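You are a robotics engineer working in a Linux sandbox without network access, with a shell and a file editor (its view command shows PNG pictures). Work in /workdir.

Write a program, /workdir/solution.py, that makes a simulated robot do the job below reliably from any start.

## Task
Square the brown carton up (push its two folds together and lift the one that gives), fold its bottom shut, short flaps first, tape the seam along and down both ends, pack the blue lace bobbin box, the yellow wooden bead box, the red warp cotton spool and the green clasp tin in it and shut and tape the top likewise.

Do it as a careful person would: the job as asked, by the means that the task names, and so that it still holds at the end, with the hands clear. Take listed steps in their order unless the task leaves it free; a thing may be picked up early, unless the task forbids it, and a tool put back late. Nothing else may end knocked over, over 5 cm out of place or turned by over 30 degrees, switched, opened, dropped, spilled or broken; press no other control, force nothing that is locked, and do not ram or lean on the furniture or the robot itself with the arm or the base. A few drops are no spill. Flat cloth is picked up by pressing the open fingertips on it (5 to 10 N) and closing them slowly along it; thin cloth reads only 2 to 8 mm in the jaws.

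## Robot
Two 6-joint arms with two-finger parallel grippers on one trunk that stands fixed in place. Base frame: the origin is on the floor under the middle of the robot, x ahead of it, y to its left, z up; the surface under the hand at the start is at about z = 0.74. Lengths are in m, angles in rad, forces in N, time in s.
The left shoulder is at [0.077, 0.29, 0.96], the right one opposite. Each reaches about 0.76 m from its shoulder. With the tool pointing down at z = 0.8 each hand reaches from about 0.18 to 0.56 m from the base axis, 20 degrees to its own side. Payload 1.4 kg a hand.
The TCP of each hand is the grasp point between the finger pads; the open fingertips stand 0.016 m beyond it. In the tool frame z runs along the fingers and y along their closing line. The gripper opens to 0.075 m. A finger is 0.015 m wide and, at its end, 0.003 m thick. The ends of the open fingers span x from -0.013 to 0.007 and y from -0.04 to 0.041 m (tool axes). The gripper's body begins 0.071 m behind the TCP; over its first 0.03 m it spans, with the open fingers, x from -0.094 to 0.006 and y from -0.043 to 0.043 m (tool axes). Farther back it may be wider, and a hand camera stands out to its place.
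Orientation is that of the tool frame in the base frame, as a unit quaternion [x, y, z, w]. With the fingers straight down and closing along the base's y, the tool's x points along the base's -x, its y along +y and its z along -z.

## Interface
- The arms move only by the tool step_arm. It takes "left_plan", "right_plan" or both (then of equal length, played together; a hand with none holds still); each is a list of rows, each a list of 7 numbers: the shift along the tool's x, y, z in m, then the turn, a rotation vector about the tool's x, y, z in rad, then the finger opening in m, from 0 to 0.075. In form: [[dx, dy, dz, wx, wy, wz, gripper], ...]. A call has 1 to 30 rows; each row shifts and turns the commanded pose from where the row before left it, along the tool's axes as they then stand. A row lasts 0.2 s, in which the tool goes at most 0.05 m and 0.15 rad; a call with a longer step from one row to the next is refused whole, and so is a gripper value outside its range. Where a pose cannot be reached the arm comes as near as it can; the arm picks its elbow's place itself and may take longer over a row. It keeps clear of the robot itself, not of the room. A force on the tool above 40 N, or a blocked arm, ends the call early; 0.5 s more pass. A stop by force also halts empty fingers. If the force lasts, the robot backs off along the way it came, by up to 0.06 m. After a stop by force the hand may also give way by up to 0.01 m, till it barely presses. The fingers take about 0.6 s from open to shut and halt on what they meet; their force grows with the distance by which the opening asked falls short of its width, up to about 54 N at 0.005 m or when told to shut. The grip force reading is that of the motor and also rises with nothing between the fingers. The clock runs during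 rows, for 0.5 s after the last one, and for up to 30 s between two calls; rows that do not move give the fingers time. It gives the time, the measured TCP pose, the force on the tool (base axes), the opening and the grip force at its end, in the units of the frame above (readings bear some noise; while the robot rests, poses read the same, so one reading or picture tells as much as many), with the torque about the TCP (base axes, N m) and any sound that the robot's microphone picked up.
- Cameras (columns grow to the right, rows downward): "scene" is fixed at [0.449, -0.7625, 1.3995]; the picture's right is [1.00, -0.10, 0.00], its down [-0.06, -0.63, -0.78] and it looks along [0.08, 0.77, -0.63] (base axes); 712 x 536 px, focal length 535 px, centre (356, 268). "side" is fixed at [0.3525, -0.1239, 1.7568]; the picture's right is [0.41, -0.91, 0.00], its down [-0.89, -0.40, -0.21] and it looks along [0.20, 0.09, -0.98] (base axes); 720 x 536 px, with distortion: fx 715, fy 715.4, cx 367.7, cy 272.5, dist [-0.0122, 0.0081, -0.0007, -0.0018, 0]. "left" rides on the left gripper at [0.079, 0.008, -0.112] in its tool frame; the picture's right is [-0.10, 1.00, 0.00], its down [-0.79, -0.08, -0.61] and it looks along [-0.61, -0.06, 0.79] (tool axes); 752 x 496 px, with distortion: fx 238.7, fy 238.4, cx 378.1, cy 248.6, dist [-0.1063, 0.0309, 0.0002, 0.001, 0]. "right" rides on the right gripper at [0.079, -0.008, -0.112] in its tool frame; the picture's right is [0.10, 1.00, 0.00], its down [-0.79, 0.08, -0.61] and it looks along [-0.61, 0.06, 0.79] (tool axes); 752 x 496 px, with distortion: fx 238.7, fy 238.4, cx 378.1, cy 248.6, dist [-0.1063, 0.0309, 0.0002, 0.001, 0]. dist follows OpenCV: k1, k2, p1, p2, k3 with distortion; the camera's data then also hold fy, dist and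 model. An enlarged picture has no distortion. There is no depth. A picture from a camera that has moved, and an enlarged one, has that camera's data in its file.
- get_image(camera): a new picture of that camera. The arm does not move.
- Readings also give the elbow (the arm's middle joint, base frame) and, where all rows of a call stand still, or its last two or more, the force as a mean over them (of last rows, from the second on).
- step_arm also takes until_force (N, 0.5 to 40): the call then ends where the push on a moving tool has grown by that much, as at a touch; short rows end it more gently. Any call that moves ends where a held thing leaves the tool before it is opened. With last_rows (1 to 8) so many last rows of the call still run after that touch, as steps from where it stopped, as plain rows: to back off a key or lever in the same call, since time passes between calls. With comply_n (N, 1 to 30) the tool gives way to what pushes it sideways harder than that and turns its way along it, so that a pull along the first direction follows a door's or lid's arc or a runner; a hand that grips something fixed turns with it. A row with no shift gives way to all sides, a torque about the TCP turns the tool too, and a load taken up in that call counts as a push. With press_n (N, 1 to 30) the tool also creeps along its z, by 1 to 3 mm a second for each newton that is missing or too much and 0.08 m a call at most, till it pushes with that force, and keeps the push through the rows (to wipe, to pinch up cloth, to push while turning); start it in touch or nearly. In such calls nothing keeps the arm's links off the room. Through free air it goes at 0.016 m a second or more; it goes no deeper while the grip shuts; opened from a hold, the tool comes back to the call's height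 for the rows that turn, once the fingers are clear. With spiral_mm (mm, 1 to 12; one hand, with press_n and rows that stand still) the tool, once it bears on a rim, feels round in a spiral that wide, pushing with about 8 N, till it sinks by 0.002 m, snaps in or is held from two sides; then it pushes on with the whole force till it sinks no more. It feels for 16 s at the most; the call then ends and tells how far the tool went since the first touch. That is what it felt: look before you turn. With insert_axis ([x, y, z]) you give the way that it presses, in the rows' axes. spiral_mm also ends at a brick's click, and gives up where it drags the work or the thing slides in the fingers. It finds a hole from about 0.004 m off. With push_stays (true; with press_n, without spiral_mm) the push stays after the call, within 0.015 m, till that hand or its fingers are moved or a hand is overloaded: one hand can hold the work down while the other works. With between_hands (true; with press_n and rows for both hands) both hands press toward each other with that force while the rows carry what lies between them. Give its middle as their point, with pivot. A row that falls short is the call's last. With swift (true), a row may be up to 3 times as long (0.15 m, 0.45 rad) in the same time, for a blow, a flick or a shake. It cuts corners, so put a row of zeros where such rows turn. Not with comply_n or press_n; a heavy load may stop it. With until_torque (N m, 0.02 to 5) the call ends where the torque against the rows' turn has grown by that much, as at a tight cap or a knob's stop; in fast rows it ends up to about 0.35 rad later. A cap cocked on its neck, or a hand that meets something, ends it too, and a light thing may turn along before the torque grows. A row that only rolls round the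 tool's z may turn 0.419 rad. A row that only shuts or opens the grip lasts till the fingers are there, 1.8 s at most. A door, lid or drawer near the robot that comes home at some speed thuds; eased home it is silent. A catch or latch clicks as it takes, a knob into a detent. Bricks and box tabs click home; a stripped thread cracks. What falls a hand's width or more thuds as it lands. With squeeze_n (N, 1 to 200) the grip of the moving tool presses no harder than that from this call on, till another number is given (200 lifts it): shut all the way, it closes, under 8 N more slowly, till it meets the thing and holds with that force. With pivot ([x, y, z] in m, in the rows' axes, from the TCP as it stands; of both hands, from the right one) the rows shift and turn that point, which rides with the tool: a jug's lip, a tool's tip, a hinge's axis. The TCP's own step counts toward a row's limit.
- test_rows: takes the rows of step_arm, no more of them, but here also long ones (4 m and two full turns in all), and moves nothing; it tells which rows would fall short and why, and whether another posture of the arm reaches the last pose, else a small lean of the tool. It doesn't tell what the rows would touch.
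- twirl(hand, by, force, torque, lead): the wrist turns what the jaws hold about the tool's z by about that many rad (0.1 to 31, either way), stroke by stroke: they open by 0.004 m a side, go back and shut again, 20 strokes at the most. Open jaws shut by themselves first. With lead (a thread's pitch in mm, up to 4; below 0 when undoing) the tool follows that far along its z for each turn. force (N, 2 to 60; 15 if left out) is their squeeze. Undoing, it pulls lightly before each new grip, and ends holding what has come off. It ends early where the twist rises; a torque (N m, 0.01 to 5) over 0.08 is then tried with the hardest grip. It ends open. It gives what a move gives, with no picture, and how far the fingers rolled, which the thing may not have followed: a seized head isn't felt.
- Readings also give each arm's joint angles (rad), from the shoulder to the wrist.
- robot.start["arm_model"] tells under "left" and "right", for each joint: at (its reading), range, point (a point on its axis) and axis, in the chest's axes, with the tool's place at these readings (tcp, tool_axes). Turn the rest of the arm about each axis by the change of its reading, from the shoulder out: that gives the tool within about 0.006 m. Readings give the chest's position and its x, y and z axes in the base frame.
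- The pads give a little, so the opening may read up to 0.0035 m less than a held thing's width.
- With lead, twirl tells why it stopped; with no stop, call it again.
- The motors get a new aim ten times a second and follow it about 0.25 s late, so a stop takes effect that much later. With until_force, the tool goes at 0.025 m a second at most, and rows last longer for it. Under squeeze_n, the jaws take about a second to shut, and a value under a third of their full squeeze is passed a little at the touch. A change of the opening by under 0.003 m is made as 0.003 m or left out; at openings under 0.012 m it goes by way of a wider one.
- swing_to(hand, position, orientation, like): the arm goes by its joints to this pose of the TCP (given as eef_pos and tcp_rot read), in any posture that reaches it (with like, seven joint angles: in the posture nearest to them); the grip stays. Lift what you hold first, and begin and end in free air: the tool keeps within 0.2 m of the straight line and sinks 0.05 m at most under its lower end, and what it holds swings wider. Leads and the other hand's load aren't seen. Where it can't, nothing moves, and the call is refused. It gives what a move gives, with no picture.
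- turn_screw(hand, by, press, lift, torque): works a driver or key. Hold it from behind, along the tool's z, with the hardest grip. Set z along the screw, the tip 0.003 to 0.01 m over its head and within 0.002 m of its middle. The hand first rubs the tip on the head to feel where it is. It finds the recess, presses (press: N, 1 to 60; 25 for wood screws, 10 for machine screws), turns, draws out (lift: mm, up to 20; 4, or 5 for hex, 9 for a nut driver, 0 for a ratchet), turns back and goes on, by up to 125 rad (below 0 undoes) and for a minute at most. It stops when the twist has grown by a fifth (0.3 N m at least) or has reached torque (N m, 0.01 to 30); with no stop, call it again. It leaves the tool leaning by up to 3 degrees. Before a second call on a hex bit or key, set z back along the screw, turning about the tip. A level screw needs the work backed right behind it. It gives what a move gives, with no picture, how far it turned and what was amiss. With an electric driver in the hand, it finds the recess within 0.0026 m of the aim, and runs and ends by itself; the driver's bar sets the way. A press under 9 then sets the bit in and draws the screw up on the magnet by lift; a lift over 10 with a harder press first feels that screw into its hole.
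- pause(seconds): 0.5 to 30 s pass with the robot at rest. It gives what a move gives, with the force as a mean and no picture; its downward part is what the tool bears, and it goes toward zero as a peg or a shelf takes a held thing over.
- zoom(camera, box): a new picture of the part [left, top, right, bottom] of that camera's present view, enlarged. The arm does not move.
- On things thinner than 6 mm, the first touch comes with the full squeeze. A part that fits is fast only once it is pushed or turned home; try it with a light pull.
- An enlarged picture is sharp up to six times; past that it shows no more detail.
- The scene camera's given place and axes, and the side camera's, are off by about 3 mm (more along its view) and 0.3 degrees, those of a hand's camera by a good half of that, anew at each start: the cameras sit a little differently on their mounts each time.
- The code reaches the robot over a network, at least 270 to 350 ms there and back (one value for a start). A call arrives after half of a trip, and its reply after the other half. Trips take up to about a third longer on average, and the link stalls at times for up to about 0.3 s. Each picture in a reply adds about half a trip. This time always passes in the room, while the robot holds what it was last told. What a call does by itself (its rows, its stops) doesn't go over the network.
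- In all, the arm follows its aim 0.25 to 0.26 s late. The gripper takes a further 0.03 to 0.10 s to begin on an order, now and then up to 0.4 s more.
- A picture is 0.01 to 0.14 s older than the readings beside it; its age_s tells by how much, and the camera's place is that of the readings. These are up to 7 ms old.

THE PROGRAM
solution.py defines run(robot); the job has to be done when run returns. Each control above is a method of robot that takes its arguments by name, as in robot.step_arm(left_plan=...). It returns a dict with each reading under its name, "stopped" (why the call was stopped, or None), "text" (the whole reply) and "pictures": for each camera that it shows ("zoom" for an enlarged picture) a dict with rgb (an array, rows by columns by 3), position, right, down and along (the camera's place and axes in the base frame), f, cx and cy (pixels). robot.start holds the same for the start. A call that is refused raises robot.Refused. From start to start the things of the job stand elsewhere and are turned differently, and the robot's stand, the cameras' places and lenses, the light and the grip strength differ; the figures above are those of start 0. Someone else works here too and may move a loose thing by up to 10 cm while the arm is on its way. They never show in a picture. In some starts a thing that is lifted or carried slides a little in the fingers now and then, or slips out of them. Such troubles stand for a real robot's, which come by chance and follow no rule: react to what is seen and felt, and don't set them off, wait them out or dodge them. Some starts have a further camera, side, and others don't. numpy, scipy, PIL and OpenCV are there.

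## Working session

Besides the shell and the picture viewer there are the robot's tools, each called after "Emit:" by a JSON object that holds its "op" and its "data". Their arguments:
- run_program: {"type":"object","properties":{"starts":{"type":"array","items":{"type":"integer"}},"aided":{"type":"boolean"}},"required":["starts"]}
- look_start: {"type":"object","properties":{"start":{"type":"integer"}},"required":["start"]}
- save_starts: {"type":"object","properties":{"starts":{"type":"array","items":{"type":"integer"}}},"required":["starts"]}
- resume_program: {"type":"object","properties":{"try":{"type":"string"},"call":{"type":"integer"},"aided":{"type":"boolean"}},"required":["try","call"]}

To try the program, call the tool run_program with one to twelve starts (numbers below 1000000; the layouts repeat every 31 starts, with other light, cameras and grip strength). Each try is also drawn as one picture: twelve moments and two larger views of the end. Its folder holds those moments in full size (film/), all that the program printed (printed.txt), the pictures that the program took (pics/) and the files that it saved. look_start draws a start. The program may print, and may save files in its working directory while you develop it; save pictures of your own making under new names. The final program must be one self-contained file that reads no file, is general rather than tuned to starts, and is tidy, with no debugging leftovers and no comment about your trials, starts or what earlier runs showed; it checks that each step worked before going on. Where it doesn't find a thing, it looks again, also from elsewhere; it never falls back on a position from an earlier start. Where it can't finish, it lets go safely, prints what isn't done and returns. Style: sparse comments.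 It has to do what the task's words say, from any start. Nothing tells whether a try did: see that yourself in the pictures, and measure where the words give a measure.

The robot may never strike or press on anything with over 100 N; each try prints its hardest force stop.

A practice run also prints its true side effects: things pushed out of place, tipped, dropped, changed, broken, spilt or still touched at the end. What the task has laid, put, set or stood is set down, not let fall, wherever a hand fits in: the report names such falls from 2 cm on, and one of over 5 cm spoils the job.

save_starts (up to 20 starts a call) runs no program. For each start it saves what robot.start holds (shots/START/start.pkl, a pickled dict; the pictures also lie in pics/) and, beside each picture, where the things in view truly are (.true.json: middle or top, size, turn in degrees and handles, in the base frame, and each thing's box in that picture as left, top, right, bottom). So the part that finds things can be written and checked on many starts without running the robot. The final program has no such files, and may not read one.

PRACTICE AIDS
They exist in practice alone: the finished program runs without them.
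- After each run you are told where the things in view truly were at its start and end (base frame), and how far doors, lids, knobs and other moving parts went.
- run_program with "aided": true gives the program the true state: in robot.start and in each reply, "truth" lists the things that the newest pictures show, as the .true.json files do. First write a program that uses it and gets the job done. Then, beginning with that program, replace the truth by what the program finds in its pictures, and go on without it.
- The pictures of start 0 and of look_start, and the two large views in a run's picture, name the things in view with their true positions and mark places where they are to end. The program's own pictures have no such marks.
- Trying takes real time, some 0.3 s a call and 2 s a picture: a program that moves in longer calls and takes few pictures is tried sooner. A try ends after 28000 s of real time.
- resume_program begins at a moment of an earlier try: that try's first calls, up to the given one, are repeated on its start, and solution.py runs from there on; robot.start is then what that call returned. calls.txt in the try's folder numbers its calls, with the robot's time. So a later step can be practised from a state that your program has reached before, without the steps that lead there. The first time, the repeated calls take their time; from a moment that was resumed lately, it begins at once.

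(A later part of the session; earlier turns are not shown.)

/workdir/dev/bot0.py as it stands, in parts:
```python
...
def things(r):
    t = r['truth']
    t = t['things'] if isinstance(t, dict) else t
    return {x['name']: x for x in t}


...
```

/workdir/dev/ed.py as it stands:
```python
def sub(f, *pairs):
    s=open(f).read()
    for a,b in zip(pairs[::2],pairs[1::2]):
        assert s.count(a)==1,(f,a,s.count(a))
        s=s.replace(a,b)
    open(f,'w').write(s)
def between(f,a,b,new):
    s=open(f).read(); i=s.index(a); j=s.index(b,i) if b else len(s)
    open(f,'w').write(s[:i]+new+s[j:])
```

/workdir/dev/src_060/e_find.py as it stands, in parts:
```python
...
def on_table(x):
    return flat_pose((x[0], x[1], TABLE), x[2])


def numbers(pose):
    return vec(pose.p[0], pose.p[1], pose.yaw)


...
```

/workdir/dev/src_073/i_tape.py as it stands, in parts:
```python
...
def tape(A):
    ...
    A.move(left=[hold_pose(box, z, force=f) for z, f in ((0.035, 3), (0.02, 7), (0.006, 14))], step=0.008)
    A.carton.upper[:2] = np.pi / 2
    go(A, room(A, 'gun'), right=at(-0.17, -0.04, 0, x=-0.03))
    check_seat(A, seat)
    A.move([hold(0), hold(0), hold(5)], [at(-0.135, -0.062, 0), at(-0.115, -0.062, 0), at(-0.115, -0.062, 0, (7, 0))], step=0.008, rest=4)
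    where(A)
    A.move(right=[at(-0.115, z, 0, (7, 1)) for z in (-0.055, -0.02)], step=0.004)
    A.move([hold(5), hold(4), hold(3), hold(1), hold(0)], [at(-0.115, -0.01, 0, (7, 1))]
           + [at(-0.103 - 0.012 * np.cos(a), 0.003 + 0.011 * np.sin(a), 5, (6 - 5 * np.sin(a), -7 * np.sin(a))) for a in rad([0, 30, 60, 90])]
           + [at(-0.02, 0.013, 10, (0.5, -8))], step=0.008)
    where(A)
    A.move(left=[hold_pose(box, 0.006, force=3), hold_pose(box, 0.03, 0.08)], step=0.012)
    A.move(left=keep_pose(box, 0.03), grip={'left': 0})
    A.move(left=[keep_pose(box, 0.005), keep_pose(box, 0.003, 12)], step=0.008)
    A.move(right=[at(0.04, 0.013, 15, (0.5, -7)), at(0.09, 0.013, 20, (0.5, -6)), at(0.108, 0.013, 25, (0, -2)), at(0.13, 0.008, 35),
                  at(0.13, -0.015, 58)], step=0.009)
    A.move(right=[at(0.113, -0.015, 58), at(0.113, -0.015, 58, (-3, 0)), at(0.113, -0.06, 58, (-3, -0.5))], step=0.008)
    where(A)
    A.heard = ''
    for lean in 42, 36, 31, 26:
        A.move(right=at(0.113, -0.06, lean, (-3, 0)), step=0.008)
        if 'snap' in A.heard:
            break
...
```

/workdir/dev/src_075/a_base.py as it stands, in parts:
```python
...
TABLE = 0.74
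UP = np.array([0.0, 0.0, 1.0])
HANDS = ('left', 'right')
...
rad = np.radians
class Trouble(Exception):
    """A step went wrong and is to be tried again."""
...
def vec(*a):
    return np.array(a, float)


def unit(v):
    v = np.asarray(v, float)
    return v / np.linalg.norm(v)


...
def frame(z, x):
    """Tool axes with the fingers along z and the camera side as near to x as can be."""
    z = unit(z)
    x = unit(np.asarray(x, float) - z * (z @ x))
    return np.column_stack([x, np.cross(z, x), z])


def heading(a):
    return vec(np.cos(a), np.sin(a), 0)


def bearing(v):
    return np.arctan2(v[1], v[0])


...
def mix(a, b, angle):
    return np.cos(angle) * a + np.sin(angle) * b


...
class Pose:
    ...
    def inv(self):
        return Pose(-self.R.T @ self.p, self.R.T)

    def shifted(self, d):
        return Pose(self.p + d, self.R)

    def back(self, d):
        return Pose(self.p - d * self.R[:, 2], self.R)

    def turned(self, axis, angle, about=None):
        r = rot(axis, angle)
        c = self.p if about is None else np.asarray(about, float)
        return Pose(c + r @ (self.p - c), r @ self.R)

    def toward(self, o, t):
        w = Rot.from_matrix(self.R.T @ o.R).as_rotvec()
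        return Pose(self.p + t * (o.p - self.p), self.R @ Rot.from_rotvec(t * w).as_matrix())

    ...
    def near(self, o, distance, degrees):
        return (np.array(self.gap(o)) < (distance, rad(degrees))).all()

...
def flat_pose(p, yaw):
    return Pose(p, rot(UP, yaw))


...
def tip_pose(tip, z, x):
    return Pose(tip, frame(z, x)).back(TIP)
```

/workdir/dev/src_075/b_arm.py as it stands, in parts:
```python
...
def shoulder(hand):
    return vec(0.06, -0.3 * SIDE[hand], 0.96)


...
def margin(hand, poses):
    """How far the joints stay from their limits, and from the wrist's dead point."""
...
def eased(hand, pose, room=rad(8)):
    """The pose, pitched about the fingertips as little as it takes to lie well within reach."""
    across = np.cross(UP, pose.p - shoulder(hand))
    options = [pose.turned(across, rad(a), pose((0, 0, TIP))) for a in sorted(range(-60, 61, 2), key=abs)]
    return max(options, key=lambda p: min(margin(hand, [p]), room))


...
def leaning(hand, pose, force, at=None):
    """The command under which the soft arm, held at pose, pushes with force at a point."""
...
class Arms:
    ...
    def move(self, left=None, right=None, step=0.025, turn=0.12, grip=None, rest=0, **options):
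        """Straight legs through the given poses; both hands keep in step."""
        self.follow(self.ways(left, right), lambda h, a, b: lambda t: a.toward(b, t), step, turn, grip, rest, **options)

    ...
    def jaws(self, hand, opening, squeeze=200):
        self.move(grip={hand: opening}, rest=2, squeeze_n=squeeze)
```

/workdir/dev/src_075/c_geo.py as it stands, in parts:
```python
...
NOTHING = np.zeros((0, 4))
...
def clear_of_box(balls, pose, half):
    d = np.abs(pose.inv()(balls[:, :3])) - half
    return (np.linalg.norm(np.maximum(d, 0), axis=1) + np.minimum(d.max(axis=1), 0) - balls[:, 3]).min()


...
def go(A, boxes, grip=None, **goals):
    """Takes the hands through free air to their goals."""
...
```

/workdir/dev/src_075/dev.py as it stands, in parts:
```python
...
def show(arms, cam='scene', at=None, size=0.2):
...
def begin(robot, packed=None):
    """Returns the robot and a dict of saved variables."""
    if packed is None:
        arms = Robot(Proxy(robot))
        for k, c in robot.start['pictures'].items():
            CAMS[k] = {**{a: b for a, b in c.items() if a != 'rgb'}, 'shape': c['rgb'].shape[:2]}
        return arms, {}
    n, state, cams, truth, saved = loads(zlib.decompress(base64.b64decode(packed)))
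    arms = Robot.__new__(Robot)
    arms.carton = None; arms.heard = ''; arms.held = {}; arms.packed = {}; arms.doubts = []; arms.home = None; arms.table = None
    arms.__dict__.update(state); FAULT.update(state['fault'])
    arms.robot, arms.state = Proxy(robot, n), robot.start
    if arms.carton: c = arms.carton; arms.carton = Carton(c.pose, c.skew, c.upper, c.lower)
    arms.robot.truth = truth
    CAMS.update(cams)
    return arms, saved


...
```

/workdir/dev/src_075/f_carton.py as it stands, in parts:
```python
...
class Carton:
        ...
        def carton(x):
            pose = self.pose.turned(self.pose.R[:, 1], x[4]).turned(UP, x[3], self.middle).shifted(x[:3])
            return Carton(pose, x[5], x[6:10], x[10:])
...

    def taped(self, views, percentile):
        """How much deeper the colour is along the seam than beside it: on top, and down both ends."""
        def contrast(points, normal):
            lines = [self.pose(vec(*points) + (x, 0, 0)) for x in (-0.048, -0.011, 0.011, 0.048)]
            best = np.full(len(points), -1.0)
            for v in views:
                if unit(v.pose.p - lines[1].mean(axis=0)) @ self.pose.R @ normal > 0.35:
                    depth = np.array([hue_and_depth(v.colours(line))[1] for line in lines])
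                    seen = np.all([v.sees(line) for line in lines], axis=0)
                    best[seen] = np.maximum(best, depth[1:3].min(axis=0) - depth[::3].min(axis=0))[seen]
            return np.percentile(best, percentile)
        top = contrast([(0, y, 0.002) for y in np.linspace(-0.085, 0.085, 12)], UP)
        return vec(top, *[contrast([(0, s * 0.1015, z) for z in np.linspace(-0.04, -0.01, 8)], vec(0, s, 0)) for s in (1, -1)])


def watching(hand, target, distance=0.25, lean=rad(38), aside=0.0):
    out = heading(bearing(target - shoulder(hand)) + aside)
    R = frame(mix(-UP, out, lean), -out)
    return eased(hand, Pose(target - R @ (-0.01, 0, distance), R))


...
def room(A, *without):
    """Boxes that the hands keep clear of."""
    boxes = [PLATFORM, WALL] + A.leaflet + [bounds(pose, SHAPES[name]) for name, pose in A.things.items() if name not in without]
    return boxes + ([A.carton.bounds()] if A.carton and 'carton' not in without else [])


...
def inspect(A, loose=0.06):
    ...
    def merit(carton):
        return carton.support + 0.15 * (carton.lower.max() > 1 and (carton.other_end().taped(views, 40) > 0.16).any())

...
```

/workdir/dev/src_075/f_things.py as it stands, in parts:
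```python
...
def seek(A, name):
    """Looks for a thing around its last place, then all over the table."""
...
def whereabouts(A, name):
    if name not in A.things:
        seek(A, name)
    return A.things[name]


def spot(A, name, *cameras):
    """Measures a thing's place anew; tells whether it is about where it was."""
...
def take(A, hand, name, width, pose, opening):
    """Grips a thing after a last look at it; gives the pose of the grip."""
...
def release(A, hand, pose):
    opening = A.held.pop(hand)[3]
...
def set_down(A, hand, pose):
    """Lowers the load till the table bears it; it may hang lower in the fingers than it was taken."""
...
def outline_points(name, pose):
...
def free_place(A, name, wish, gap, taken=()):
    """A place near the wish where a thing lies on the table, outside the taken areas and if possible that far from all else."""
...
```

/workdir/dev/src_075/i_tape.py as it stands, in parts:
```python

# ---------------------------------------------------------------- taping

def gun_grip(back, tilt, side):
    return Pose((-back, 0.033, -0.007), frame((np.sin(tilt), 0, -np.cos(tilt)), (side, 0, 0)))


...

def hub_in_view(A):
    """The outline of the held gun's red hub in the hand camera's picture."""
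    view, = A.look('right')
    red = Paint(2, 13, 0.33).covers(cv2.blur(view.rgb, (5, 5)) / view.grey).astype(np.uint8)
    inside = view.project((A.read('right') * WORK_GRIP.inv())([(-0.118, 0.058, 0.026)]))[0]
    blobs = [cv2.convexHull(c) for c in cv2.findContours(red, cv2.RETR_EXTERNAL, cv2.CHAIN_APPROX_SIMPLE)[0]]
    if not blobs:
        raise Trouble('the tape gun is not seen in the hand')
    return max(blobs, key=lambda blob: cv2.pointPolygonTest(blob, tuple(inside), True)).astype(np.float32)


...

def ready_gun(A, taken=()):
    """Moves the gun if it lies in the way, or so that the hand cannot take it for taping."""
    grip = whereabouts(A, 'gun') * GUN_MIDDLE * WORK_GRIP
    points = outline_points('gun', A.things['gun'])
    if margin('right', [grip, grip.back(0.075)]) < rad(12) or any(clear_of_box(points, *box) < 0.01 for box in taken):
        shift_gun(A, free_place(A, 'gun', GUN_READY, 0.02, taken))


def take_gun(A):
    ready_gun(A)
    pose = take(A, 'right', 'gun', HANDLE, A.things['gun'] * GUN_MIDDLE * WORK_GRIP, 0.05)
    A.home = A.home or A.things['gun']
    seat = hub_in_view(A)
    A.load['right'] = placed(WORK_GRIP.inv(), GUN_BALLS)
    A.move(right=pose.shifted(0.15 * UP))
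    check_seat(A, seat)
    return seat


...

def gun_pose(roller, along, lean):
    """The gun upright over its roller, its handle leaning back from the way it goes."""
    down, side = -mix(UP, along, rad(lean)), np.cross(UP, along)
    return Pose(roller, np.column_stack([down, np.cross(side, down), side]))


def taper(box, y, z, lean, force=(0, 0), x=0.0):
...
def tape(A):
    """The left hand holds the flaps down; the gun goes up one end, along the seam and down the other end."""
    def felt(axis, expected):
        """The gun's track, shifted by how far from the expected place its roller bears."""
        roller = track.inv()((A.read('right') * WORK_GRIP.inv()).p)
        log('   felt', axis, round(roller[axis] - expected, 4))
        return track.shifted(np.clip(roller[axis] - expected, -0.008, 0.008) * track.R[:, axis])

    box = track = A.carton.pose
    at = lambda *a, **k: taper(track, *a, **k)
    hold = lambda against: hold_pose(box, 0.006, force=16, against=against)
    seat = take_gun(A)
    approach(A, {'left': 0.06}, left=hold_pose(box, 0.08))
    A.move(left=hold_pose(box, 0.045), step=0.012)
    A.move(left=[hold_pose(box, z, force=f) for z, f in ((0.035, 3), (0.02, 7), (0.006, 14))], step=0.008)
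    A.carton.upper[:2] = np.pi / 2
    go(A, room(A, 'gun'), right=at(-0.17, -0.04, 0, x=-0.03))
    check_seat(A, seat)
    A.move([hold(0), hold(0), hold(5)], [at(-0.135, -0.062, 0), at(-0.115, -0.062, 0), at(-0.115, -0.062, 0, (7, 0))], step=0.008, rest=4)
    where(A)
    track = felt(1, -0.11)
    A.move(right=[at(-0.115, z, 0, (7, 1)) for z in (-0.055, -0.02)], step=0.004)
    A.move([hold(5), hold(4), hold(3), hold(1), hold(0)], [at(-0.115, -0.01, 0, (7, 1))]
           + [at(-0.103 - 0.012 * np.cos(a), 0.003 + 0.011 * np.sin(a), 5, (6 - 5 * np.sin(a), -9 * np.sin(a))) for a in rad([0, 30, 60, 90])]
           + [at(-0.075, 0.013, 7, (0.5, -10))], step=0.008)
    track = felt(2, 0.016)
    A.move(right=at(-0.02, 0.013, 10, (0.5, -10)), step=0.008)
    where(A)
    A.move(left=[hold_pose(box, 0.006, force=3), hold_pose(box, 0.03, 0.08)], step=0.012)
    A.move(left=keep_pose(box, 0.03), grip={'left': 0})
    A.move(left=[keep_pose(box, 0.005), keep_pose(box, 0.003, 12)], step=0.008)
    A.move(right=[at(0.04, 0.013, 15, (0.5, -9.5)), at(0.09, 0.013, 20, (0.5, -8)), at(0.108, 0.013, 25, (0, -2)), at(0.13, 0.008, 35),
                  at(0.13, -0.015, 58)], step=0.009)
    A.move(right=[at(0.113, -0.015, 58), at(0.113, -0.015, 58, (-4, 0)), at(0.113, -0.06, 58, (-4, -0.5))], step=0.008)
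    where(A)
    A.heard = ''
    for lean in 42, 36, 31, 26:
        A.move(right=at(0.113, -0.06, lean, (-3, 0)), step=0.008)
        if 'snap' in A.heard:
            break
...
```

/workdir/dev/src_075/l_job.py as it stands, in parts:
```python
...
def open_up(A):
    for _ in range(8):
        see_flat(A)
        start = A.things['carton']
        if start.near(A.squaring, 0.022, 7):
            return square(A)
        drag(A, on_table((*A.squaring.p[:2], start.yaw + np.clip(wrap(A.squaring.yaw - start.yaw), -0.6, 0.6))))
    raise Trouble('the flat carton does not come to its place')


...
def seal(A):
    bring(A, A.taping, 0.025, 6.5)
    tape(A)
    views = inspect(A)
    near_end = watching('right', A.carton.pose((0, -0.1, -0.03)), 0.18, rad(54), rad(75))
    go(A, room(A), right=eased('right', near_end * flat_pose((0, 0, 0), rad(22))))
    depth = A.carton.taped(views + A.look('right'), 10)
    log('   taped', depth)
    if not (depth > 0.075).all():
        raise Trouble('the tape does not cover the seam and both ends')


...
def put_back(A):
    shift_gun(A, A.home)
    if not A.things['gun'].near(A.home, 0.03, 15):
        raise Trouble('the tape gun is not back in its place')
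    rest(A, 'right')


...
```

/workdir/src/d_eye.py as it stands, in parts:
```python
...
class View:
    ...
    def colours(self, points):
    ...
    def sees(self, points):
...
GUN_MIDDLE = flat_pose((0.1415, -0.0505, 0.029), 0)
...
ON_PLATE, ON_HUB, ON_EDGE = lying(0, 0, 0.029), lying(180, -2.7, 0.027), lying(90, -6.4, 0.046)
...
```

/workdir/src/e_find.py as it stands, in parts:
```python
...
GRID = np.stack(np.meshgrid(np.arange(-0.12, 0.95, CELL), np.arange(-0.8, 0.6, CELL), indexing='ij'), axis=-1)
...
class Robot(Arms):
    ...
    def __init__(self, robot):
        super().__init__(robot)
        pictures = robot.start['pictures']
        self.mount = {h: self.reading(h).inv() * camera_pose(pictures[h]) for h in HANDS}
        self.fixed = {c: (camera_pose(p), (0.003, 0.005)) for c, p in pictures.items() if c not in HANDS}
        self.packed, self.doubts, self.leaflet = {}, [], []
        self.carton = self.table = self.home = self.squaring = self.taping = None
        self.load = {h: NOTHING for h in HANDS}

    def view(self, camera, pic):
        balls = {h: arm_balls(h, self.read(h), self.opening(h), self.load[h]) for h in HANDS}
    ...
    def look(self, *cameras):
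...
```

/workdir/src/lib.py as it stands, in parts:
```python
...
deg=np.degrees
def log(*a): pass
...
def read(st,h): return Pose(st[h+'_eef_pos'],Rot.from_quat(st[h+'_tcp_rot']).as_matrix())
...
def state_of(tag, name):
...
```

```bash
cd /workdir/src; sed -n '1,45p' g_square.py; cat lib.py | head -70; cat x_t.py; grep -n "SETBACK\|slipped\|held thing" ../runs/075_start{38,42,44}/log.txt | cut -c1-220
```

```text
# ---------------------------------------------------------------- squaring

def squaring_place(A):
    """Before the right shoulder, and clear of the leaflet."""
    places = [on_table((0.45 - d, -0.17 + 0.8 * d, rad(3))) for d in np.linspace(0, 0.04, 5)]
    return max(places, key=lambda place: min([0.025] + [clear_of_box(outline_points('carton', place), *box) for box in A.leaflet]))


def see_flat(A):
    step_back(A, whereabouts(A, 'carton').p)
    spot(A, 'carton', *HANDS, *A.fixed)


def reach_flat(A, grip, **poses):
    go(A, room(A), grip, **poses)
    before = A.things['carton']
    if not spot(A, 'carton', *HANDS, *A.fixed):
        raise Trouble('the flat carton has moved')
    A.things['carton'] = before


def drag(A, goal):
    """Slides the flat carton under two fingertips."""
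    start = A.things['carton']
    across = heading(np.pi / 2 + start.yaw - start.toward(goal, 0.5).yaw)
    spots = {h: start.inv()(start.p - SIDE[h] * 0.095 * across + 0.009 * UP) for h in HANDS}

    def pose(h, place, lift=0.0, over=0.0):
        out = unit((place(spots[h]) - shoulder(h)) * (1, 1, 0))
        beyond = over * unit(goal(spots[h]) - start(spots[h]))
        return tip_pose(place(spots[h]) + lift * UP + beyond, mix(-UP, out, leans[h]), -out)

    leans = {h: rad(10) for h in HANDS}
    for h in HANDS:
        while leans[h] < rad(40) and margin(h, [pose(h, p, lift) for p in (start, goal) for lift in (0, 0.06)]) < rad(8):
            leans[h] += rad(4)

    reach_flat(A, {h: 0 for h in HANDS}, **{h: pose(h, start, 0.05) for h in HANDS})
    A.move(*[pose(h, start, 0.002) for h in HANDS])
    A.move(*[[pose(h, start)] * 5 + [pose(h, start.toward(goal, k / 4)) for k in range(1, 5)] + [pose(h, goal, 0, 0.012)]
             for h in HANDS], step=0.009, press_n=7)
    A.move(*[pose(h, goal, 0.06) for h in HANDS])
    for h in HANDS:
import sys, json, glob, pickle, os
from PIL import Image
for f in sorted(glob.glob('/workdir/src/[a-w]_*.py')):
    exec(compile(open(f).read(), f, 'exec'))
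np.set_printoptions(precision=4,suppress=True,linewidth=200)
deg=np.degrees
def log(*a): pass
def load(path):
    c=json.load(open(path[:-4]+'.json')); c['rgb']=np.array(Image.open(path).convert('RGB')); return c
def start_of(s):
    st=pickle.load(open(f'/workdir/shots/{s}/start.pkl','rb'))
    return st,{t['name']:t for c in st['pictures'] for t in json.load(open(f'/workdir/shots/{s}/pics/000_{c}.true.json'))['things']}
def read(st,h): return Pose(st[h+'_eef_pos'],Rot.from_quat(st[h+'_tcp_rot']).as_matrix())
def flat_true(T):
    t=T['brown carton back wall']; v=-unit(vec(*t['axis'][:2],0)); u=np.cross(v,UP)
    a,b=[vec(*T[f'brown carton back {n} flap']['centre']) for n in('bottom','top')] if 'brown carton back top flap' in T and 'brown carton back bottom flap' in T else (0*v,v)
    return flat_pose(vec(*t['centre'][:2],TABLE)-0.07*u,bearing(v))
def overlay(sights,scale=1):
    ims={}
    for view,pose,solids,tint,others in sights:
        im=ims.setdefault(id(view),cv2.resize(view.rgb.astype(np.uint8),None,fx=scale,fy=scale,interpolation=cv2.INTER_CUBIC))
        w,n=outline(view,pose,solids,others)
        if not len(w): continue
        uv=view.project(w@np.vstack(solids),pose); e=edge_profiles(view,uv,n,tint,1).max(axis=1)
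        for p,g in zip(uv,e): cv2.circle(im,tuple(int(v) for v in ((p+0.5)*scale-0.5)*16),16,(0,255,0) if g>0.5 else (255,0,255),-1,cv2.LINE_AA,4)
    return list(ims.values())
def sheet(ims,cols,w,path='/tmp/m.png'):
    ims=[cv2.resize(i,(w,int(w*i.shape[0]/i.shape[1])),interpolation=cv2.INTER_AREA) for i in ims]; h=max(i.shape[0] for i in ims)
    W=np.zeros((h*((len(ims)+cols-1)//cols),w*cols,3),np.uint8)
    for k,i in enumerate(ims): W[k//cols*h:k//cols*h+i.shape[0],k%cols*w:k%cols*w+w]=i
    Image.fromarray(W).save(path)
def run_dir(tag):
    return f'/workdir/runs/{tag}' if os.path.isdir(f'/workdir/runs/{tag}') else sorted(glob.glob(f'/workdir/runs/{tag}*'))[-1]
def recorded(tag,calls=None):
    d=run_dir(tag); V=pickle.load(open(d+'/views.pkl','rb')); out=[]
    files=sorted(glob.glob(d+'/pics/*.png'),key=lambda f:int(os.path.basename(f).split('_')[0]))
    metas={f:json.load(open(f[:-4]+'.json')) for f in files}
    for n,cam,st,meta,p,R,balls,now in V:
        f=next(f for f in files if (n==0)==('/000_' in f) and np.allclose(metas[f]['position'],meta['position'],atol=2e-4) and abs(metas[f]['f']-meta['f'])<0.2); files.remove(f)
        if calls is not None and n not in calls: continue
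        pic=dict(meta); pic['rgb']=np.array(Image.open(f).convert('RGB')); out.append((n,cam,st,pic,Pose(p,R),balls,now))
    return out
def resurvey(tag):
    R=recorded(tag)
    class B: pass
    b=B(); b.start=dict(R[0][2]); b.start['pictures']={r[1]:r[3] for r in R if r[0]==0}
    A=Robot(b); views=[]
    for n,cam,st,pic,*_ in R:
        if n>21: break
        A.state=st; views.append(A.view(cam,pic))
    T={}
    for r in R[:16][::-1]: T.update(r[6])
    return A,views,T
def as_seen(tag,calls=None):
    out=[]
    for n,cam,st,pic,P,balls,now in recorded(tag,calls):
        if calls is None or n in calls:
            v=View(pic,P,balls,cam); v.n=n; v.now=now; v.state=st; out.append(v)
    return out
def paint_fit(fit,scale=1):
    return overlay([(v,fit.camera(k),s,p,o) for k,v in enumerate(fit.views) for s,p,o in fit.shapes(fit.x)],scale)
def crop(view,im,centre,size):
    s=im.shape[1]/view.rgb.shape[1]; u,v=view.project(np.array([centre]))[0]*s; w=size*view.focal[0]/np.linalg.norm(centre-view.pose.p)*s
    M=np.array([[150/w,0,150-150*u/w],[0,150/w,150-150*v/w]]); return cv2.warpAffine(im,M,(300,300),flags=cv2.INTER_AREA)

def true_of(*a): pass
def truth(*a): pass
def state_of(tag, name):
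    import base64, zlib, io
    class U(pickle.Unpickler):
def run(robot):
    A, S = begin(robot, CK)
    if A.table is None: A.table = np.ones(GRID.shape[:2]) * ((GRID[..., 0] > 0.26) & (GRID[..., 0] < 0.62))
    A.home = A.home or on_table((0.414, -0.486, rad(10)))
    for k, (what, step, *args) in enumerate(JOB):
        if k <= S.get('k', 13): continue
        log('==== STEP', k, what, 't', A.state['time'])
        try:
            step(A, *args)
        finally:
            show(A, at=A.carton.middle, size=0.22)
        mark(A, f's{k}', k=k)
../runs/075_start38/log.txt:268:!!SETBACK seal the tape does not cover the seam and both ends
../runs/075_start38/log.txt:320:#280 t512 r [561 -303 1074] e[0 -1 0|-1 0 -1] F[0 -0 0] o0.0 ['stopped in row 27 (right hand): the held thing left the tool; the commanded pose is now the measured one']
../runs/075_start38/log.txt:321:!!SETBACK seal the gun slipped from the fingers
../runs/075_start38/log.txt:348:!!SETBACK seal the gun is nowhere to be seen
../runs/075_start38/log.txt:376:!!SETBACK seal the gun is nowhere to be seen
../runs/075_start38/log.txt:404:!!SETBACK seal the gun is nowhere to be seen
../runs/075_start38/log.txt:432:!!SETBACK seal the gun is nowhere to be seen
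../runs/075_start38/log.txt:458:!!SETBACK seal the gun is nowhere to be seen
../runs/075_start38/log.txt:484:!!SETBACK seal the gun is nowhere to be seen
../runs/075_start42/log.txt:267:!!SETBACK seal the tape does not cover the seam and both ends
../runs/075_start42/log.txt:313:#267 t491 r [419 -581 895] e[1 1 -17|0 1 0] F[-0 0 -1] o0.0 ['stopped in row 7 (right hand): the held thing left the tool; the commanded pose is now the measured one']
../runs/075_start42/log.txt:314:!!SETBACK seal the gun slipped from the fingers
../runs/075_start42/log.txt:330:!!SETBACK seal the gun has moved
../runs/075_start42/log.txt:343:!!SETBACK seal the gun has moved
../runs/075_start42/log.txt:378:!!SETBACK seal the tape gun has slid in the fingers
../runs/075_start42/log.txt:383:#343 t610 r [413 -594 843] e[-1 -5 1|-1 0 0] F[1 -3 -0] o0.0 ['heard: thud', 'stopped in row 26 (right hand): the held thing left the tool; the commanded pose is now the measured one']
../runs/075_start42/log.txt:384:!!LETGO the gun slipped from the fingers
../runs/075_start42/log.txt:410:!!SETBACK seal the gun is nowhere to be seen
../runs/075_start42/log.txt:438:!!SETBACK seal the gun is nowhere to be seen
../runs/075_start42/log.txt:464:!!SETBACK seal the gun is nowhere to be seen
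../runs/075_start44/log.txt:140:!!SETBACK shut a short flap stays up
../runs/075_start44/log.txt:263:!!SETBACK seal the tape does not cover the seam and both ends
../runs/075_start44/log.txt:356:!!SETBACK seal the tape does not cover the seam and both ends
../runs/075_start44/log.txt:408:#359 t660 r [565 -301 1070] e[0 -3 -4|-0 1 -1] F[1 -0 0] o0.0 ['heard: thud', 'stopped in row 28 (right hand): the held thing left the tool; the commanded pose is now the measured one']
../runs/075_start44/log.txt:409:!!SETBACK seal the gun slipped from the fingers
../runs/075_start44/log.txt:436:!!SETBACK seal the gun is nowhere to be seen
../runs/075_start44/log.txt:464:!!SETBACK seal the gun is nowhere to be seen
../runs/075_start44/log.txt:492:!!SETBACK seal the gun is nowhere to be seen
../runs/075_start44/log.txt:520:!!SETBACK seal the gun is nowhere to be seen
../runs/075_start44/log.txt:548:!!SETBACK seal the gun is nowhere to be seen
```

```bash
cd /workdir/src; cat > /tmp/e1.py <<'EOF'
exec(open('/workdir/dev/ed.py').read())
import os
os.chdir('/workdir/src')
s=open('i_tape.py').read()
i=s.index('def gun_pose(')
tail=s[i:]
open('i_tape.py','w').write('\n\n# ---------------------------------------------------------------- taping\n\n'+tail)
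open('i_gun.py','w').write('''

# ---------------------------------------------------------------- the tape gun

def handle_grip(gun, back, tilt, side):
    """From above, whichever side the gun lies on."""
    along, (x, y, _) = heading(gun.yaw), (gun * GUN_MIDDLE)((-back, 0.033, 0))
    return Pose((x, y, TABLE + 0.022), frame(mix(-UP, along, rad(tilt)), side * along))


HANDLE = 0.024
GUN_READY = on_table((0.43, -0.53, rad(58)))
GUN_TURNING = on_table((0.42, -0.48, rad(-110))) * ON_HUB
WORK_GRIP = (GUN_READY * GUN_MIDDLE).inv() * handle_grip(GUN_READY, 0.19, 25, 1)
GUN_BALLS = np.array([(-0.105, 0.058, 0, 0.059), (0, 0, 0, 0.03), (-0.04, 0.02, 0, 0.035), (-0.27, 0.033, 0, 0.022)])


def shift_gun(A, goal):
    """Carries the gun just over the table, and turns it as far as the wrist allows."""
    def way(grip):
        return [start.toward(end, k / 4) * start.inv() * grip for k in range(5)]

    def ease(grip):
        return min(margin('right', [p.shifted(up * UP) for p in way(grip) for up in (0, 0.03)]), rad(8))

    start = A.things['gun']
    grips = [handle_grip(start, 0.22, tilt, side) for side, most in ((-1, 45), (1, 25)) for tilt in sorted(range(-10, most + 1, 5), key=abs)]
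    for share in 1, 0.75, 0.5, 0.25:
        end = goal if share == 1 else free_place(A, 'gun', Pose(goal.p, start.toward(goal, share).R), 0.02)
        grip = max(grips, key=ease)
        log('   shift', share, numbers(start), numbers(end), grips.index(grip), round(np.degrees(ease(grip))))
        if ease(grip) > 0:
            break
    else:
        return draw_gun(A, goal)
    grip = take(A, 'right', 'gun', HANDLE, grip, 0.05)
    start = A.things['gun']
    A.home = A.home or start
    A.move(right=[p.shifted(0.028 * UP) for p in way(grip)], step=0.02)
    set_down(A, 'right', way(grip)[-1])
    A.things['gun'] = end
    spot(A, 'gun', 'right')


def draw_gun(A, goal):
    """Slides the gun, whose handle is out of reach, under the fingertips."""
    top = vec(*(A.things['gun'] * GUN_MIDDLE)((-0.105, 0.058, 0))[:2], TABLE + 0.057)
    pose = eased('right', tip_pose(top + 0.04 * UP, -UP, shoulder('right') - top)).shifted(-0.04 * UP)
    along = heading(bearing(goal.p - A.things['gun'].p))
    go(A, room(A), {'right': 0}, right=pose.shifted(0.04 * UP))
    A.move(right=[pose] + [leaning('right', pose.shifted(d * along), -18 * UP + pull * along) for d, pull in ((0, 0), (0.02, 8), (0.11, 8))], step=0.008)
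    A.move(right=pose.shifted(0.11 * along + 0.05 * UP))
    seek(A, 'gun')


def bring_gun(A, goal):
    for _ in range(6):
        if A.things['gun'].R[:, 2] @ goal.R[:, 2] < 0.9:
            break
        shift_gun(A, goal)
        if A.things['gun'].near(goal, 0.025, 12):
            return
    raise Trouble('the tape gun does not come to its place')


def topple_gun(A):
    """Tips the gun from its edge onto its back plate."""
    ends = (A.things['gun'] * GUN_MIDDLE)([(-0.105, 0.093, z) for z in (0.06, -0.05)])
    before, after = [tip_pose(p, -UP, shoulder('right') - p) for p in ends]
    go(A, room(A), {'right': 0}, right=eased('right', before.shifted(0.06 * UP)))
    A.move(right=[eased('right', p) for p in (before, after, after.shifted(0.06 * UP))], step=0.012)
    seek(A, 'gun')


def flip_gun(A):
    """Lifts the handle's end till the gun hangs loosely between the pads, and lays it down the other way."""
    def at(ahead, up, swing=0):
        return grip.turned(np.cross(UP, along), rad(swing)).shifted(ahead * along + up * UP)

    grip = take(A, 'right', 'gun', HANDLE, handle_grip(A.things['gun'], 0.26, 25, -1), 0.05)
    along = heading(A.things['gun'].yaw)
    A.jaws('right', 0, 10)
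    A.move(right=[at(0.26 * (1 - np.cos(a)), 0.26 * np.sin(a)) for a in rad([15, 30, 45, 60])] + [at(0.13, 0.27)], step=0.012, rest=5, loose=True)
    show(A, at=grip.p + 0.13 * along + 0.15 * UP, size=0.3)
    A.jaws('right', 0)
    A.move(right=[at(0.2, 0.25, 50), at(0.2, 0.185, 50)], step=0.012, turn=0.07, loose=True)
    show(A, at=grip.p + 0.13 * along + 0.15 * UP, size=0.3)
    A.jaws('right', 0, 10)
    A.move(right=[at(0.26 * np.cos(a), 0.26 * np.sin(a), 50) for a in rad([30, 15, 2])], step=0.012, rest=1, loose=True)
    release(A, 'right', at(0.26, 0, 50))
    seek(A, 'gun')


def right_gun(A):
    """Puts the gun on its back plate again after a fall."""
    if abs(whereabouts(A, 'gun').R[2, 2]) < 0.5:
        topple_gun(A)
    if A.things['gun'].R[2, 2] < -0.5:
        bring_gun(A, free_place(A, 'gun', GUN_TURNING, 0.03))
        flip_gun(A)
    if A.things['gun'].R[2, 2] < 0.5:
        raise Trouble('the tape gun does not lie on its back plate')


def ready_gun(A, taken=()):
    """Moves the gun if it lies in the way, or so that the hand cannot take it for taping."""
    right_gun(A)
    gun = A.things['gun']
    grip, points = gun * GUN_MIDDLE * WORK_GRIP, outline_points('gun', gun)
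    in_way = any(clear_of_box(points, *box) < 0.01 for box in taken)
    if in_way or margin('right', [grip, grip.back(0.075)]) < rad(12):
        place = free_place(A, 'gun', GUN_READY, 0.02, taken)
        if in_way or not gun.near(place, 0.02, 6):
            bring_gun(A, place)


'''+s[s.index('def hub_in_view'):s.index('def ready_gun')]+s[s.index('def take_gun'):i].rstrip()+'\n')
between('i_tape.py','    def felt(axis','    hold = lambda','''    box, shift = A.carton.pose, vec(0, 0, A.sink)
    at = lambda *a, **k: taper(box * flat_pose(shift, 0), *a, **k)
    roller = lambda: box.inv()((A.read('right') * WORK_GRIP.inv()).p)
''')
sub('i_tape.py',"    track = felt(1, -0.11)\n","    shift[1] = np.clip(roller()[1] + 0.11, -0.008, 0.008)\n",
 "-9 * np.sin(a)","-7 * np.sin(a)",
 """           + [at(-0.075, 0.013, 7, (0.5, -10))], step=0.008)
    track = felt(2, 0.016)
    A.move(right=at(-0.02, 0.013, 10, (0.5, -10)), step=0.008)
""","""           + [at(-0.02, 0.013, 10, (0.5, -8))], step=0.008)
    A.sink = shift[2] = np.clip(roller()[2] - 0.019, -0.006, 0) * (roller()[1] > -0.06)
""","(0.5, -9.5)","(0.5, -7)","at(0.09, 0.013, 20, (0.5, -8))","at(0.09, 0.013, 20, (0.5, -6))")
sub('e_find.py',"        self.load = {h: NOTHING for h in HANDS}\n","        self.load = {h: NOTHING for h in HANDS}\n        self.sink = 0.0\n")
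sub('dev.py',"arms.table = None\n","arms.table = None; arms.sink = 0.0\n")
between('f_carton.py','    def taped(self','\n\ndef watching','''    def taped(self, views, percentile):
        """How much redder the carton is along the seam than beside it: on top, and down both ends."""
        def contrast(points, normal, aside):
            lines = [self.pose(vec(*points) + (x + aside, 0, 0)) for x in (-0.048, -0.011, 0.011, 0.048)]
            best = np.full(len(points), -1.0)
            for v in views:
                if unit(v.pose.p - lines[1].mean(axis=0)) @ self.pose.R @ normal > 0.35:
                    red = np.array([np.log(v.colours(line) + 0.03) @ (1, -1, 0) for line in lines])
                    seen = np.all([v.sees(line) for line in lines], axis=0)
                    best[seen] = np.maximum(best, red[1:3].min(axis=0) - red[::3].min(axis=0))[seen]
            return np.percentile(best, percentile)
        faces = [([(0, y, 0.002) for y in np.linspace(-0.085, 0.085, 12)], UP)]
        faces += [([(0, s * 0.1015, z) for z in np.linspace(-0.04, -0.01, 8)], vec(0, s, 0)) for s in (1, -1)]
        return vec(*[max(contrast(*face, aside) for aside in (-0.008, 0, 0.008)) for face in faces])
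''')
sub('f_carton.py',"taped(views, 40) > 0.16","taped(views, 40) > 0.1")
sub('l_job.py',"""    depth = A.carton.taped(views + A.look('right'), 10)
    log('   taped', depth)
    if not (depth > 0.075).all():""","""    contrast = A.carton.taped(views + A.look('right'), 10)
    log('   taped', contrast)
    if contrast.min() < 0.05:""",
"""    shift_gun(A, A.home)
    if not A.things['gun'].near(A.home, 0.03, 15):
        raise Trouble('the tape gun is not back in its place')
""","""    right_gun(A)
    bring_gun(A, A.home)
""","for _ in range(8):\n        try","for _ in range(12):\n        try")
EOF
cp -r /workdir/src /workdir/dev/src_076pre; python3 /tmp/e1.py; cat > /tmp/t.py <<'EOF'
exec(open('/workdir/src/lib.py').read())
print(WORK_GRIP.p, WORK_GRIP.R)
def way(gun,side,tilt=25):
    grip=handle_grip(gun,0.26,tilt,side); along=heading(gun.yaw)
    at=lambda ahead,up,swing=0: grip.turned(np.cross(UP, along), rad(swing)).shifted(ahead * along + up * UP)
    return [grip.back(0.075),grip]+[at(0.26 * (1 - np.cos(a)), 0.26 * np.sin(a)) for a in rad([15, 30, 45, 60])] + [at(0.13, 0.27),at(0.165,0.26,25),at(0.2, 0.25, 50), at(0.2, 0.185, 50)]+[at(0.26 * np.cos(a), 0.26 * np.sin(a), 50) for a in rad([30, 15, 2])]+[at(0.26,0,50).back(0.075)]
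w=way(GUN_TURNING,-1); print(w[0].R[:,2],w[-1].R[:,2],heading(GUN_TURNING.yaw))
for side in (-1,1):
  for x,y in (0.42,-0.48),(0.38,-0.48),(0.35,-0.48),(0.43,-0.53),(0.38,-0.53),(0.4,-0.42),(0.44,-0.42):
    print(side,x,y,[int(deg(margin('right',way(on_table((x,y,rad(a)))*ON_HUB,side)))) for a in range(-180,180,20)])
print(list(range(-180,180,20)))
for tag in '075_start38','075_start42','075_start44','075_start31':
    A=state_of(tag,'s4'); m=A.table>0; print(tag,GRID[m].min(0),GRID[m].max(0),{k:numbers(v).round(2) for k,v in A.things.items()},numbers(A.carton.place).round(2), A.home and numbers(A.home))
EOF
python3 /tmp/t.py
```

```text
[-0.19   0.033 -0.007] [[ 0.9063 -0.      0.4226]
 [-0.     -1.     -0.    ]
 [ 0.4226  0.     -0.9063]]
[-0.1445 -0.3971 -0.9063] [ 0.1445  0.3971 -0.9063] [-0.342  -0.9397  0.    ]
-1 0.42 -0.48 [-43, -36, -30, -22, -30, -58, -77, -87, -87, -77, -58, -31, -20, -20, -32, -42, -55, -56]
-1 0.38 -0.48 [-42, -30, -20, -13, -27, -46, -63, -71, -70, -60, -40, -29, -9, -17, -31, -44, -57, -54]
-1 0.35 -0.48 [-41, -28, -15, -11, -28, -38, -53, -60, -57, -46, -31, -22, -5, -20, -34, -46, -58, -53]
-1 0.43 -0.53 [-52, -38, -26, -21, -51, -78, -95, -103, -100, -88, -66, -35, -22, -30, -36, -48, -58, -58]
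-1 0.38 -0.53 [-39, -34, -27, -24, -40, -64, -79, -84, -80, -66, -43, -27, -11, -23, -35, -48, -60, -50]
-1 0.4 -0.42 [-48, -36, -24, -14, -26, -32, -53, -65, -69, -63, -48, -30, -18, -10, -25, -38, -51, -60]
-1 0.44 -0.42 [-49, -38, -33, -26, -23, -45, -68, -82, -86, -81, -66, -42, -26, -13, -25, -37, -49, -62]
1 0.42 -0.48 [-71, -56, -32, -19, -27, -31, -46, -53, -59, -47, -34, -31, -16, -22, -40, -62, -74, -77]
1 0.38 -0.48 [-54, -38, -23, -13, -30, -33, -42, -54, -58, -46, -36, -24, -9, -16, -31, -48, -59, -61]
1 0.35 -0.48 [-41, -28, -15, -11, -26, -35, -44, -55, -56, -45, -33, -20, -6, -13, -24, -39, -48, -49]
1 0.43 -0.53 [-83, -65, -38, -22, -33, -49, -63, -69, -66, -56, -37, -28, -21, -33, -61, -81, -91, -92]
1 0.38 -0.53 [-62, -43, -26, -26, -30, -35, -46, -57, -54, -41, -33, -27, -10, -30, -48, -65, -73, -72]
1 0.4 -0.42 [-55, -44, -31, -13, -20, -32, -36, -48, -60, -52, -40, -32, -15, -8, -21, -37, -52, -58]
1 0.44 -0.42 [-73, -62, -42, -25, -26, -30, -38, -49, -59, -52, -40, -33, -26, -12, -31, -51, -68, -75]
[-180, -160, -140, -120, -100, -80, -60, -40, -20, 0, 20, 40, 60, 80, 100, 120, 140, 160]
075_start38 [ 0.32 -0.8 ] [0.945 0.37 ] {'gun': array([ 0.43, -0.53,  1.  ]), 'blue lace bobbin box': array([ 0.47,  0.31, -0.01]), 'yellow wooden bead box': array([0.61, 0.13, 1.23]), 'red warp cotton spool': array([ 0.54,  0.22, -1.44]), 'green clasp tin': array([0.46, 0.22, 1.27])} [ 0.43 -0.15  0.83] [ 0.5123 -0.5349  0.1894]
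075_start42 [ 0.22 -0.76] [0.89  0.415] {'gun': array([ 0.43, -0.53,  1.01]), 'blue lace bobbin box': array([0.54, 0.25, 0.  ]), 'yellow wooden bead box': array([0.52, 0.15, 1.37]), 'red warp cotton spool': array([0.42, 0.25, 1.22]), 'green clasp tin': array([ 0.47,  0.32, -1.19])} [ 0.43 -0.15  0.84] [ 0.5296 -0.4827 -0.1271]
075_start44 [ 0.32 -0.65] [0.945 0.52 ] {'gun': array([ 0.48, -0.52,  1.  ]), 'blue lace bobbin box': array([0.74, 0.24, 0.76]), 'yellow wooden bead box': array([0.55, 0.38, 2.46]), 'red warp cotton spool': array([0.36, 0.25, 2.84]), 'green clasp tin': array([ 0.57,  0.17, -0.02])} [ 0.42 -0.15  0.78] [ 0.5298 -0.421  -0.1348]
075_start31 [ 0.32 -0.76] [0.945 0.42 ] {'gun': array([ 0.43, -0.53,  1.  ]), 'blue lace bobbin box': array([0.44, 0.22, 1.09]), 'yellow wooden bead box': array([0.54, 0.14, 3.11]), 'red warp cotton spool': array([0.57, 0.26, 2.8 ]), 'green clasp tin': array([ 0.69, -0.05, -0.05])} [ 0.42 -0.15  0.82] [ 0.5239 -0.5231  0.1501]
```

```bash
cd /workdir/src; cat > /tmp/t.py <<'EOF'
exec(open('/workdir/src/lib.py').read())
B=0.245
def at(gun,ahead,up,tilt): return handle_grip(gun,B,tilt,1).shifted(ahead*heading(gun.yaw)+up*UP)
for x,y,a in (0.46,-0.52,151),(0.46,-0.47,157),(0.44,-0.5,152),(0.48,-0.47,158),(0.46,-0.47,180),(0.46,-0.47,135),(0.49,-0.53,152):
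    gun=on_table((x,y,rad(a)))*ON_HUB
    print(x,y,a,'r',round(np.hypot(x-0.06,y+0.3),2))
    for ah,up in [(0,0),(0.035,0.12),(0.12,0.21),(0.12,0.255),(0.16,0.255),(0.2,0.255),(0.06,0.23),(0.06,0.18),(0.1,0.18),(0.2,0.12),(0.245,0)]:
        print('  ',ah,up,[int(deg(margin('right',[at(gun,ah,up,t)]))) for t in range(10,-91,-10)])
EOF
python3 /tmp/t.py
```

```text
0.46 -0.52 151 r 0.46
   0 0 [-53, -35, -16, 3, 22, 40, 56, 50, 30, 12, -3]
   0.035 0.12 [-46, -29, -11, 7, 26, 46, 65, 60, 46, 25, 5]
   0.12 0.21 [-23, -10, 6, 23, 42, 59, 61, 49, 38, 30, 19]
   0.12 0.255 [-33, -19, -7, 11, 29, 48, 65, 57, 45, 36, 28]
   0.16 0.255 [-23, -17, 3, 20, 35, 50, 61, 49, 38, 28, 20]
   0.2 0.255 [-25, -5, 9, 22, 36, 50, 54, 42, 32, 22, 13]
   0.06 0.23 [-52, -37, -21, -4, 14, 33, 53, 66, 55, 46, 28]
   0.06 0.18 [-43, -27, -11, 7, 26, 45, 65, 59, 49, 37, 15]
   0.1 0.18 [-26, -11, 5, 23, 42, 61, 61, 49, 39, 32, 11]
   0.2 0.12 [12, 25, 39, 53, 52, 41, 30, 20, 12, 4, -28]
   0.245 0 [40, 54, 52, 41, 30, 20, 12, 1, -30, -55, -71]
0.46 -0.47 157 r 0.43
   0 0 [-43, -25, -6, 13, 32, 50, 66, 46, 26, 8, -8]
   0.035 0.12 [-36, -19, -2, 16, 36, 55, 65, 54, 44, 23, 2]
   0.12 0.21 [-18, -8, 12, 29, 44, 60, 56, 44, 34, 25, 18]
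   0.12 0.255 [-24, -16, 0, 18, 34, 50, 65, 52, 41, 31, 23]
   0.16 0.255 [-25, -10, 7, 21, 36, 50, 57, 45, 34, 24, 16]
   0.2 0.255 [-16, -2, 10, 23, 36, 49, 50, 39, 29, 19, 9]
   0.06 0.23 [-43, -28, -12, 4, 22, 41, 61, 61, 50, 41, 27]
   0.06 0.18 [-34, -18, -1, 16, 34, 54, 65, 53, 44, 35, 13]
   0.1 0.18 [-17, -7, 14, 31, 50, 66, 55, 44, 34, 26, 9]
   0.2 0.12 [15, 28, 41, 54, 47, 36, 25, 16, 7, 1, -37]
   0.245 0 [44, 57, 46, 35, 25, 15, 7, -6, -41, -65, -79]
0.44 -0.5 152 r 0.43
   0 0 [-41, -23, -3, 15, 34, 53, 65, 45, 25, 7, -9]
   0.035 0.12 [-34, -17, 0, 19, 38, 57, 63, 53, 43, 22, 1]
   0.12 0.21 [-19, -5, 13, 29, 45, 60, 55, 43, 33, 24, 17]
   0.12 0.255 [-23, -16, 0, 18, 34, 50, 63, 51, 40, 30, 22]
   0.16 0.255 [-25, -8, 7, 22, 36, 50, 56, 44, 34, 24, 15]
   0.2 0.255 [-15, -1, 11, 23, 36, 48, 49, 39, 28, 18, 9]
   0.06 0.23 [-41, -26, -10, 6, 24, 43, 63, 60, 49, 39, 27]
   0.06 0.18 [-31, -16, 0, 18, 37, 56, 64, 52, 42, 35, 12]
   0.1 0.18 [-15, -3, 16, 34, 50, 66, 54, 43, 33, 25, 8]
   0.2 0.12 [16, 29, 41, 54, 46, 35, 24, 15, 6, 0, -40]
   0.245 0 [44, 56, 45, 34, 24, 14, 6, -8, -44, -68, -81]
0.48 -0.47 158 r 0.45
   0 0 [-52, -33, -14, 4, 23, 42, 58, 49, 30, 11, -4]
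   0.035 0.12 [-44, -28, -10, 8, 28, 47, 66, 59, 46, 25, 5]
   0.12 0.21 [-22, -11, 8, 25, 43, 59, 60, 48, 38, 29, 19]
   0.12 0.255 [-31, -18, -8, 13, 30, 49, 65, 56, 45, 35, 27]
   0.16 0.255 [-24, -17, 4, 20, 35, 50, 60, 48, 37, 28, 19]
   0.2 0.255 [-23, -5, 9, 23, 36, 49, 53, 42, 31, 21, 12]
   0.06 0.23 [-50, -36, -20, -2, 15, 34, 54, 65, 54, 45, 28]
   0.06 0.18 [-42, -26, -9, 8, 27, 46, 66, 58, 48, 36, 15]
   0.1 0.18 [-25, -9, 6, 24, 43, 62, 60, 48, 39, 31, 11]
   0.2 0.12 [12, 26, 39, 53, 51, 40, 29, 19, 11, 4, -30]
   0.245 0 [41, 55, 51, 40, 29, 20, 11, 0, -31, -56, -72]
0.46 -0.47 180 r 0.43
   0 0 [-41, -23, -5, 12, 30, 47, 61, 51, 31, 12, -5]
   0.035 0.12 [-34, -19, -2, 14, 32, 51, 59, 55, 49, 27, 5]
   0.12 0.21 [-18, -11, 10, 25, 40, 54, 55, 49, 41, 33, 20]
   0.12 0.255 [-24, -16, -4, 14, 29, 44, 55, 49, 44, 38, 31]
   0.16 0.255 [-24, -12, 3, 17, 30, 44, 52, 45, 40, 33, 24]
   0.2 0.255 [-17, -4, 8, 19, 30, 42, 48, 41, 34, 29, 19]
   0.06 0.23 [-42, -28, -14, 1, 18, 36, 54, 54, 50, 46, 28]
   0.06 0.18 [-33, -18, -3, 13, 30, 48, 58, 54, 49, 39, 15]
   0.1 0.18 [-17, -7, 11, 27, 44, 60, 56, 51, 41, 33, 12]
   0.2 0.12 [15, 27, 38, 49, 54, 45, 36, 27, 20, 14, -18]
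   0.245 0 [43, 55, 53, 44, 35, 28, 22, 17, 9, -20, -50]
0.46 -0.47 135 r 0.43
   0 0 [-37, -19, -1, 17, 36, 53, 65, 47, 27, 8, -8]
   0.035 0.12 [-30, -14, 2, 20, 38, 57, 63, 54, 45, 24, 2]
   0.12 0.21 [-18, -4, 13, 28, 42, 57, 57, 46, 36, 28, 19]
   0.12 0.255 [-23, -16, 0, 17, 32, 46, 59, 55, 44, 34, 26]
   0.16 0.255 [-25, -8, 6, 20, 33, 46, 57, 49, 38, 28, 19]
   0.2 0.255 [-14, -1, 9, 21, 32, 44, 53, 44, 34, 23, 14]
   0.06 0.23 [-38, -24, -9, 6, 24, 42, 61, 59, 50, 41, 27]
   0.06 0.18 [-28, -14, 1, 18, 36, 55, 62, 54, 44, 37, 13]
   0.1 0.18 [-15, -2, 17, 33, 48, 63, 56, 46, 36, 28, 10]
   0.2 0.12 [17, 28, 40, 52, 49, 39, 30, 21, 13, 7, -26]
   0.245 0 [45, 57, 47, 38, 29, 21, 14, 9, -9, -38, -62]
0.49 -0.53 152 r 0.49
   0 0 [-68, -49, -30, -10, 8, 26, 42, 55, 36, 18, 3]
   0.035 0.12 [-60, -43, -25, -6, 13, 32, 51, 68, 50, 30, 11]
   0.12 0.21 [-36, -21, -5, 11, 30, 49, 68, 56, 45, 37, 21]
   0.12 0.255 [-45, -31, -16, 0, 18, 37, 56, 64, 52, 42, 34]
   0.16 0.255 [-29, -16, -6, 15, 32, 49, 65, 55, 44, 34, 26]
   0.2 0.255 [-24, -15, 5, 20, 35, 50, 59, 48, 37, 27, 18]
   0.06 0.23 [-65, -50, -34, -16, 2, 21, 41, 60, 63, 51, 30]
   0.06 0.18 [-57, -41, -24, -5, 13, 32, 52, 67, 57, 39, 19]
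   0.1 0.18 [-39, -24, -7, 10, 29, 49, 68, 57, 47, 36, 14]
   0.2 0.12 [5, 21, 36, 51, 59, 48, 37, 27, 18, 8, -19]
   0.245 0 [35, 50, 61, 49, 38, 28, 19, 10, -17, -42, -59]
```

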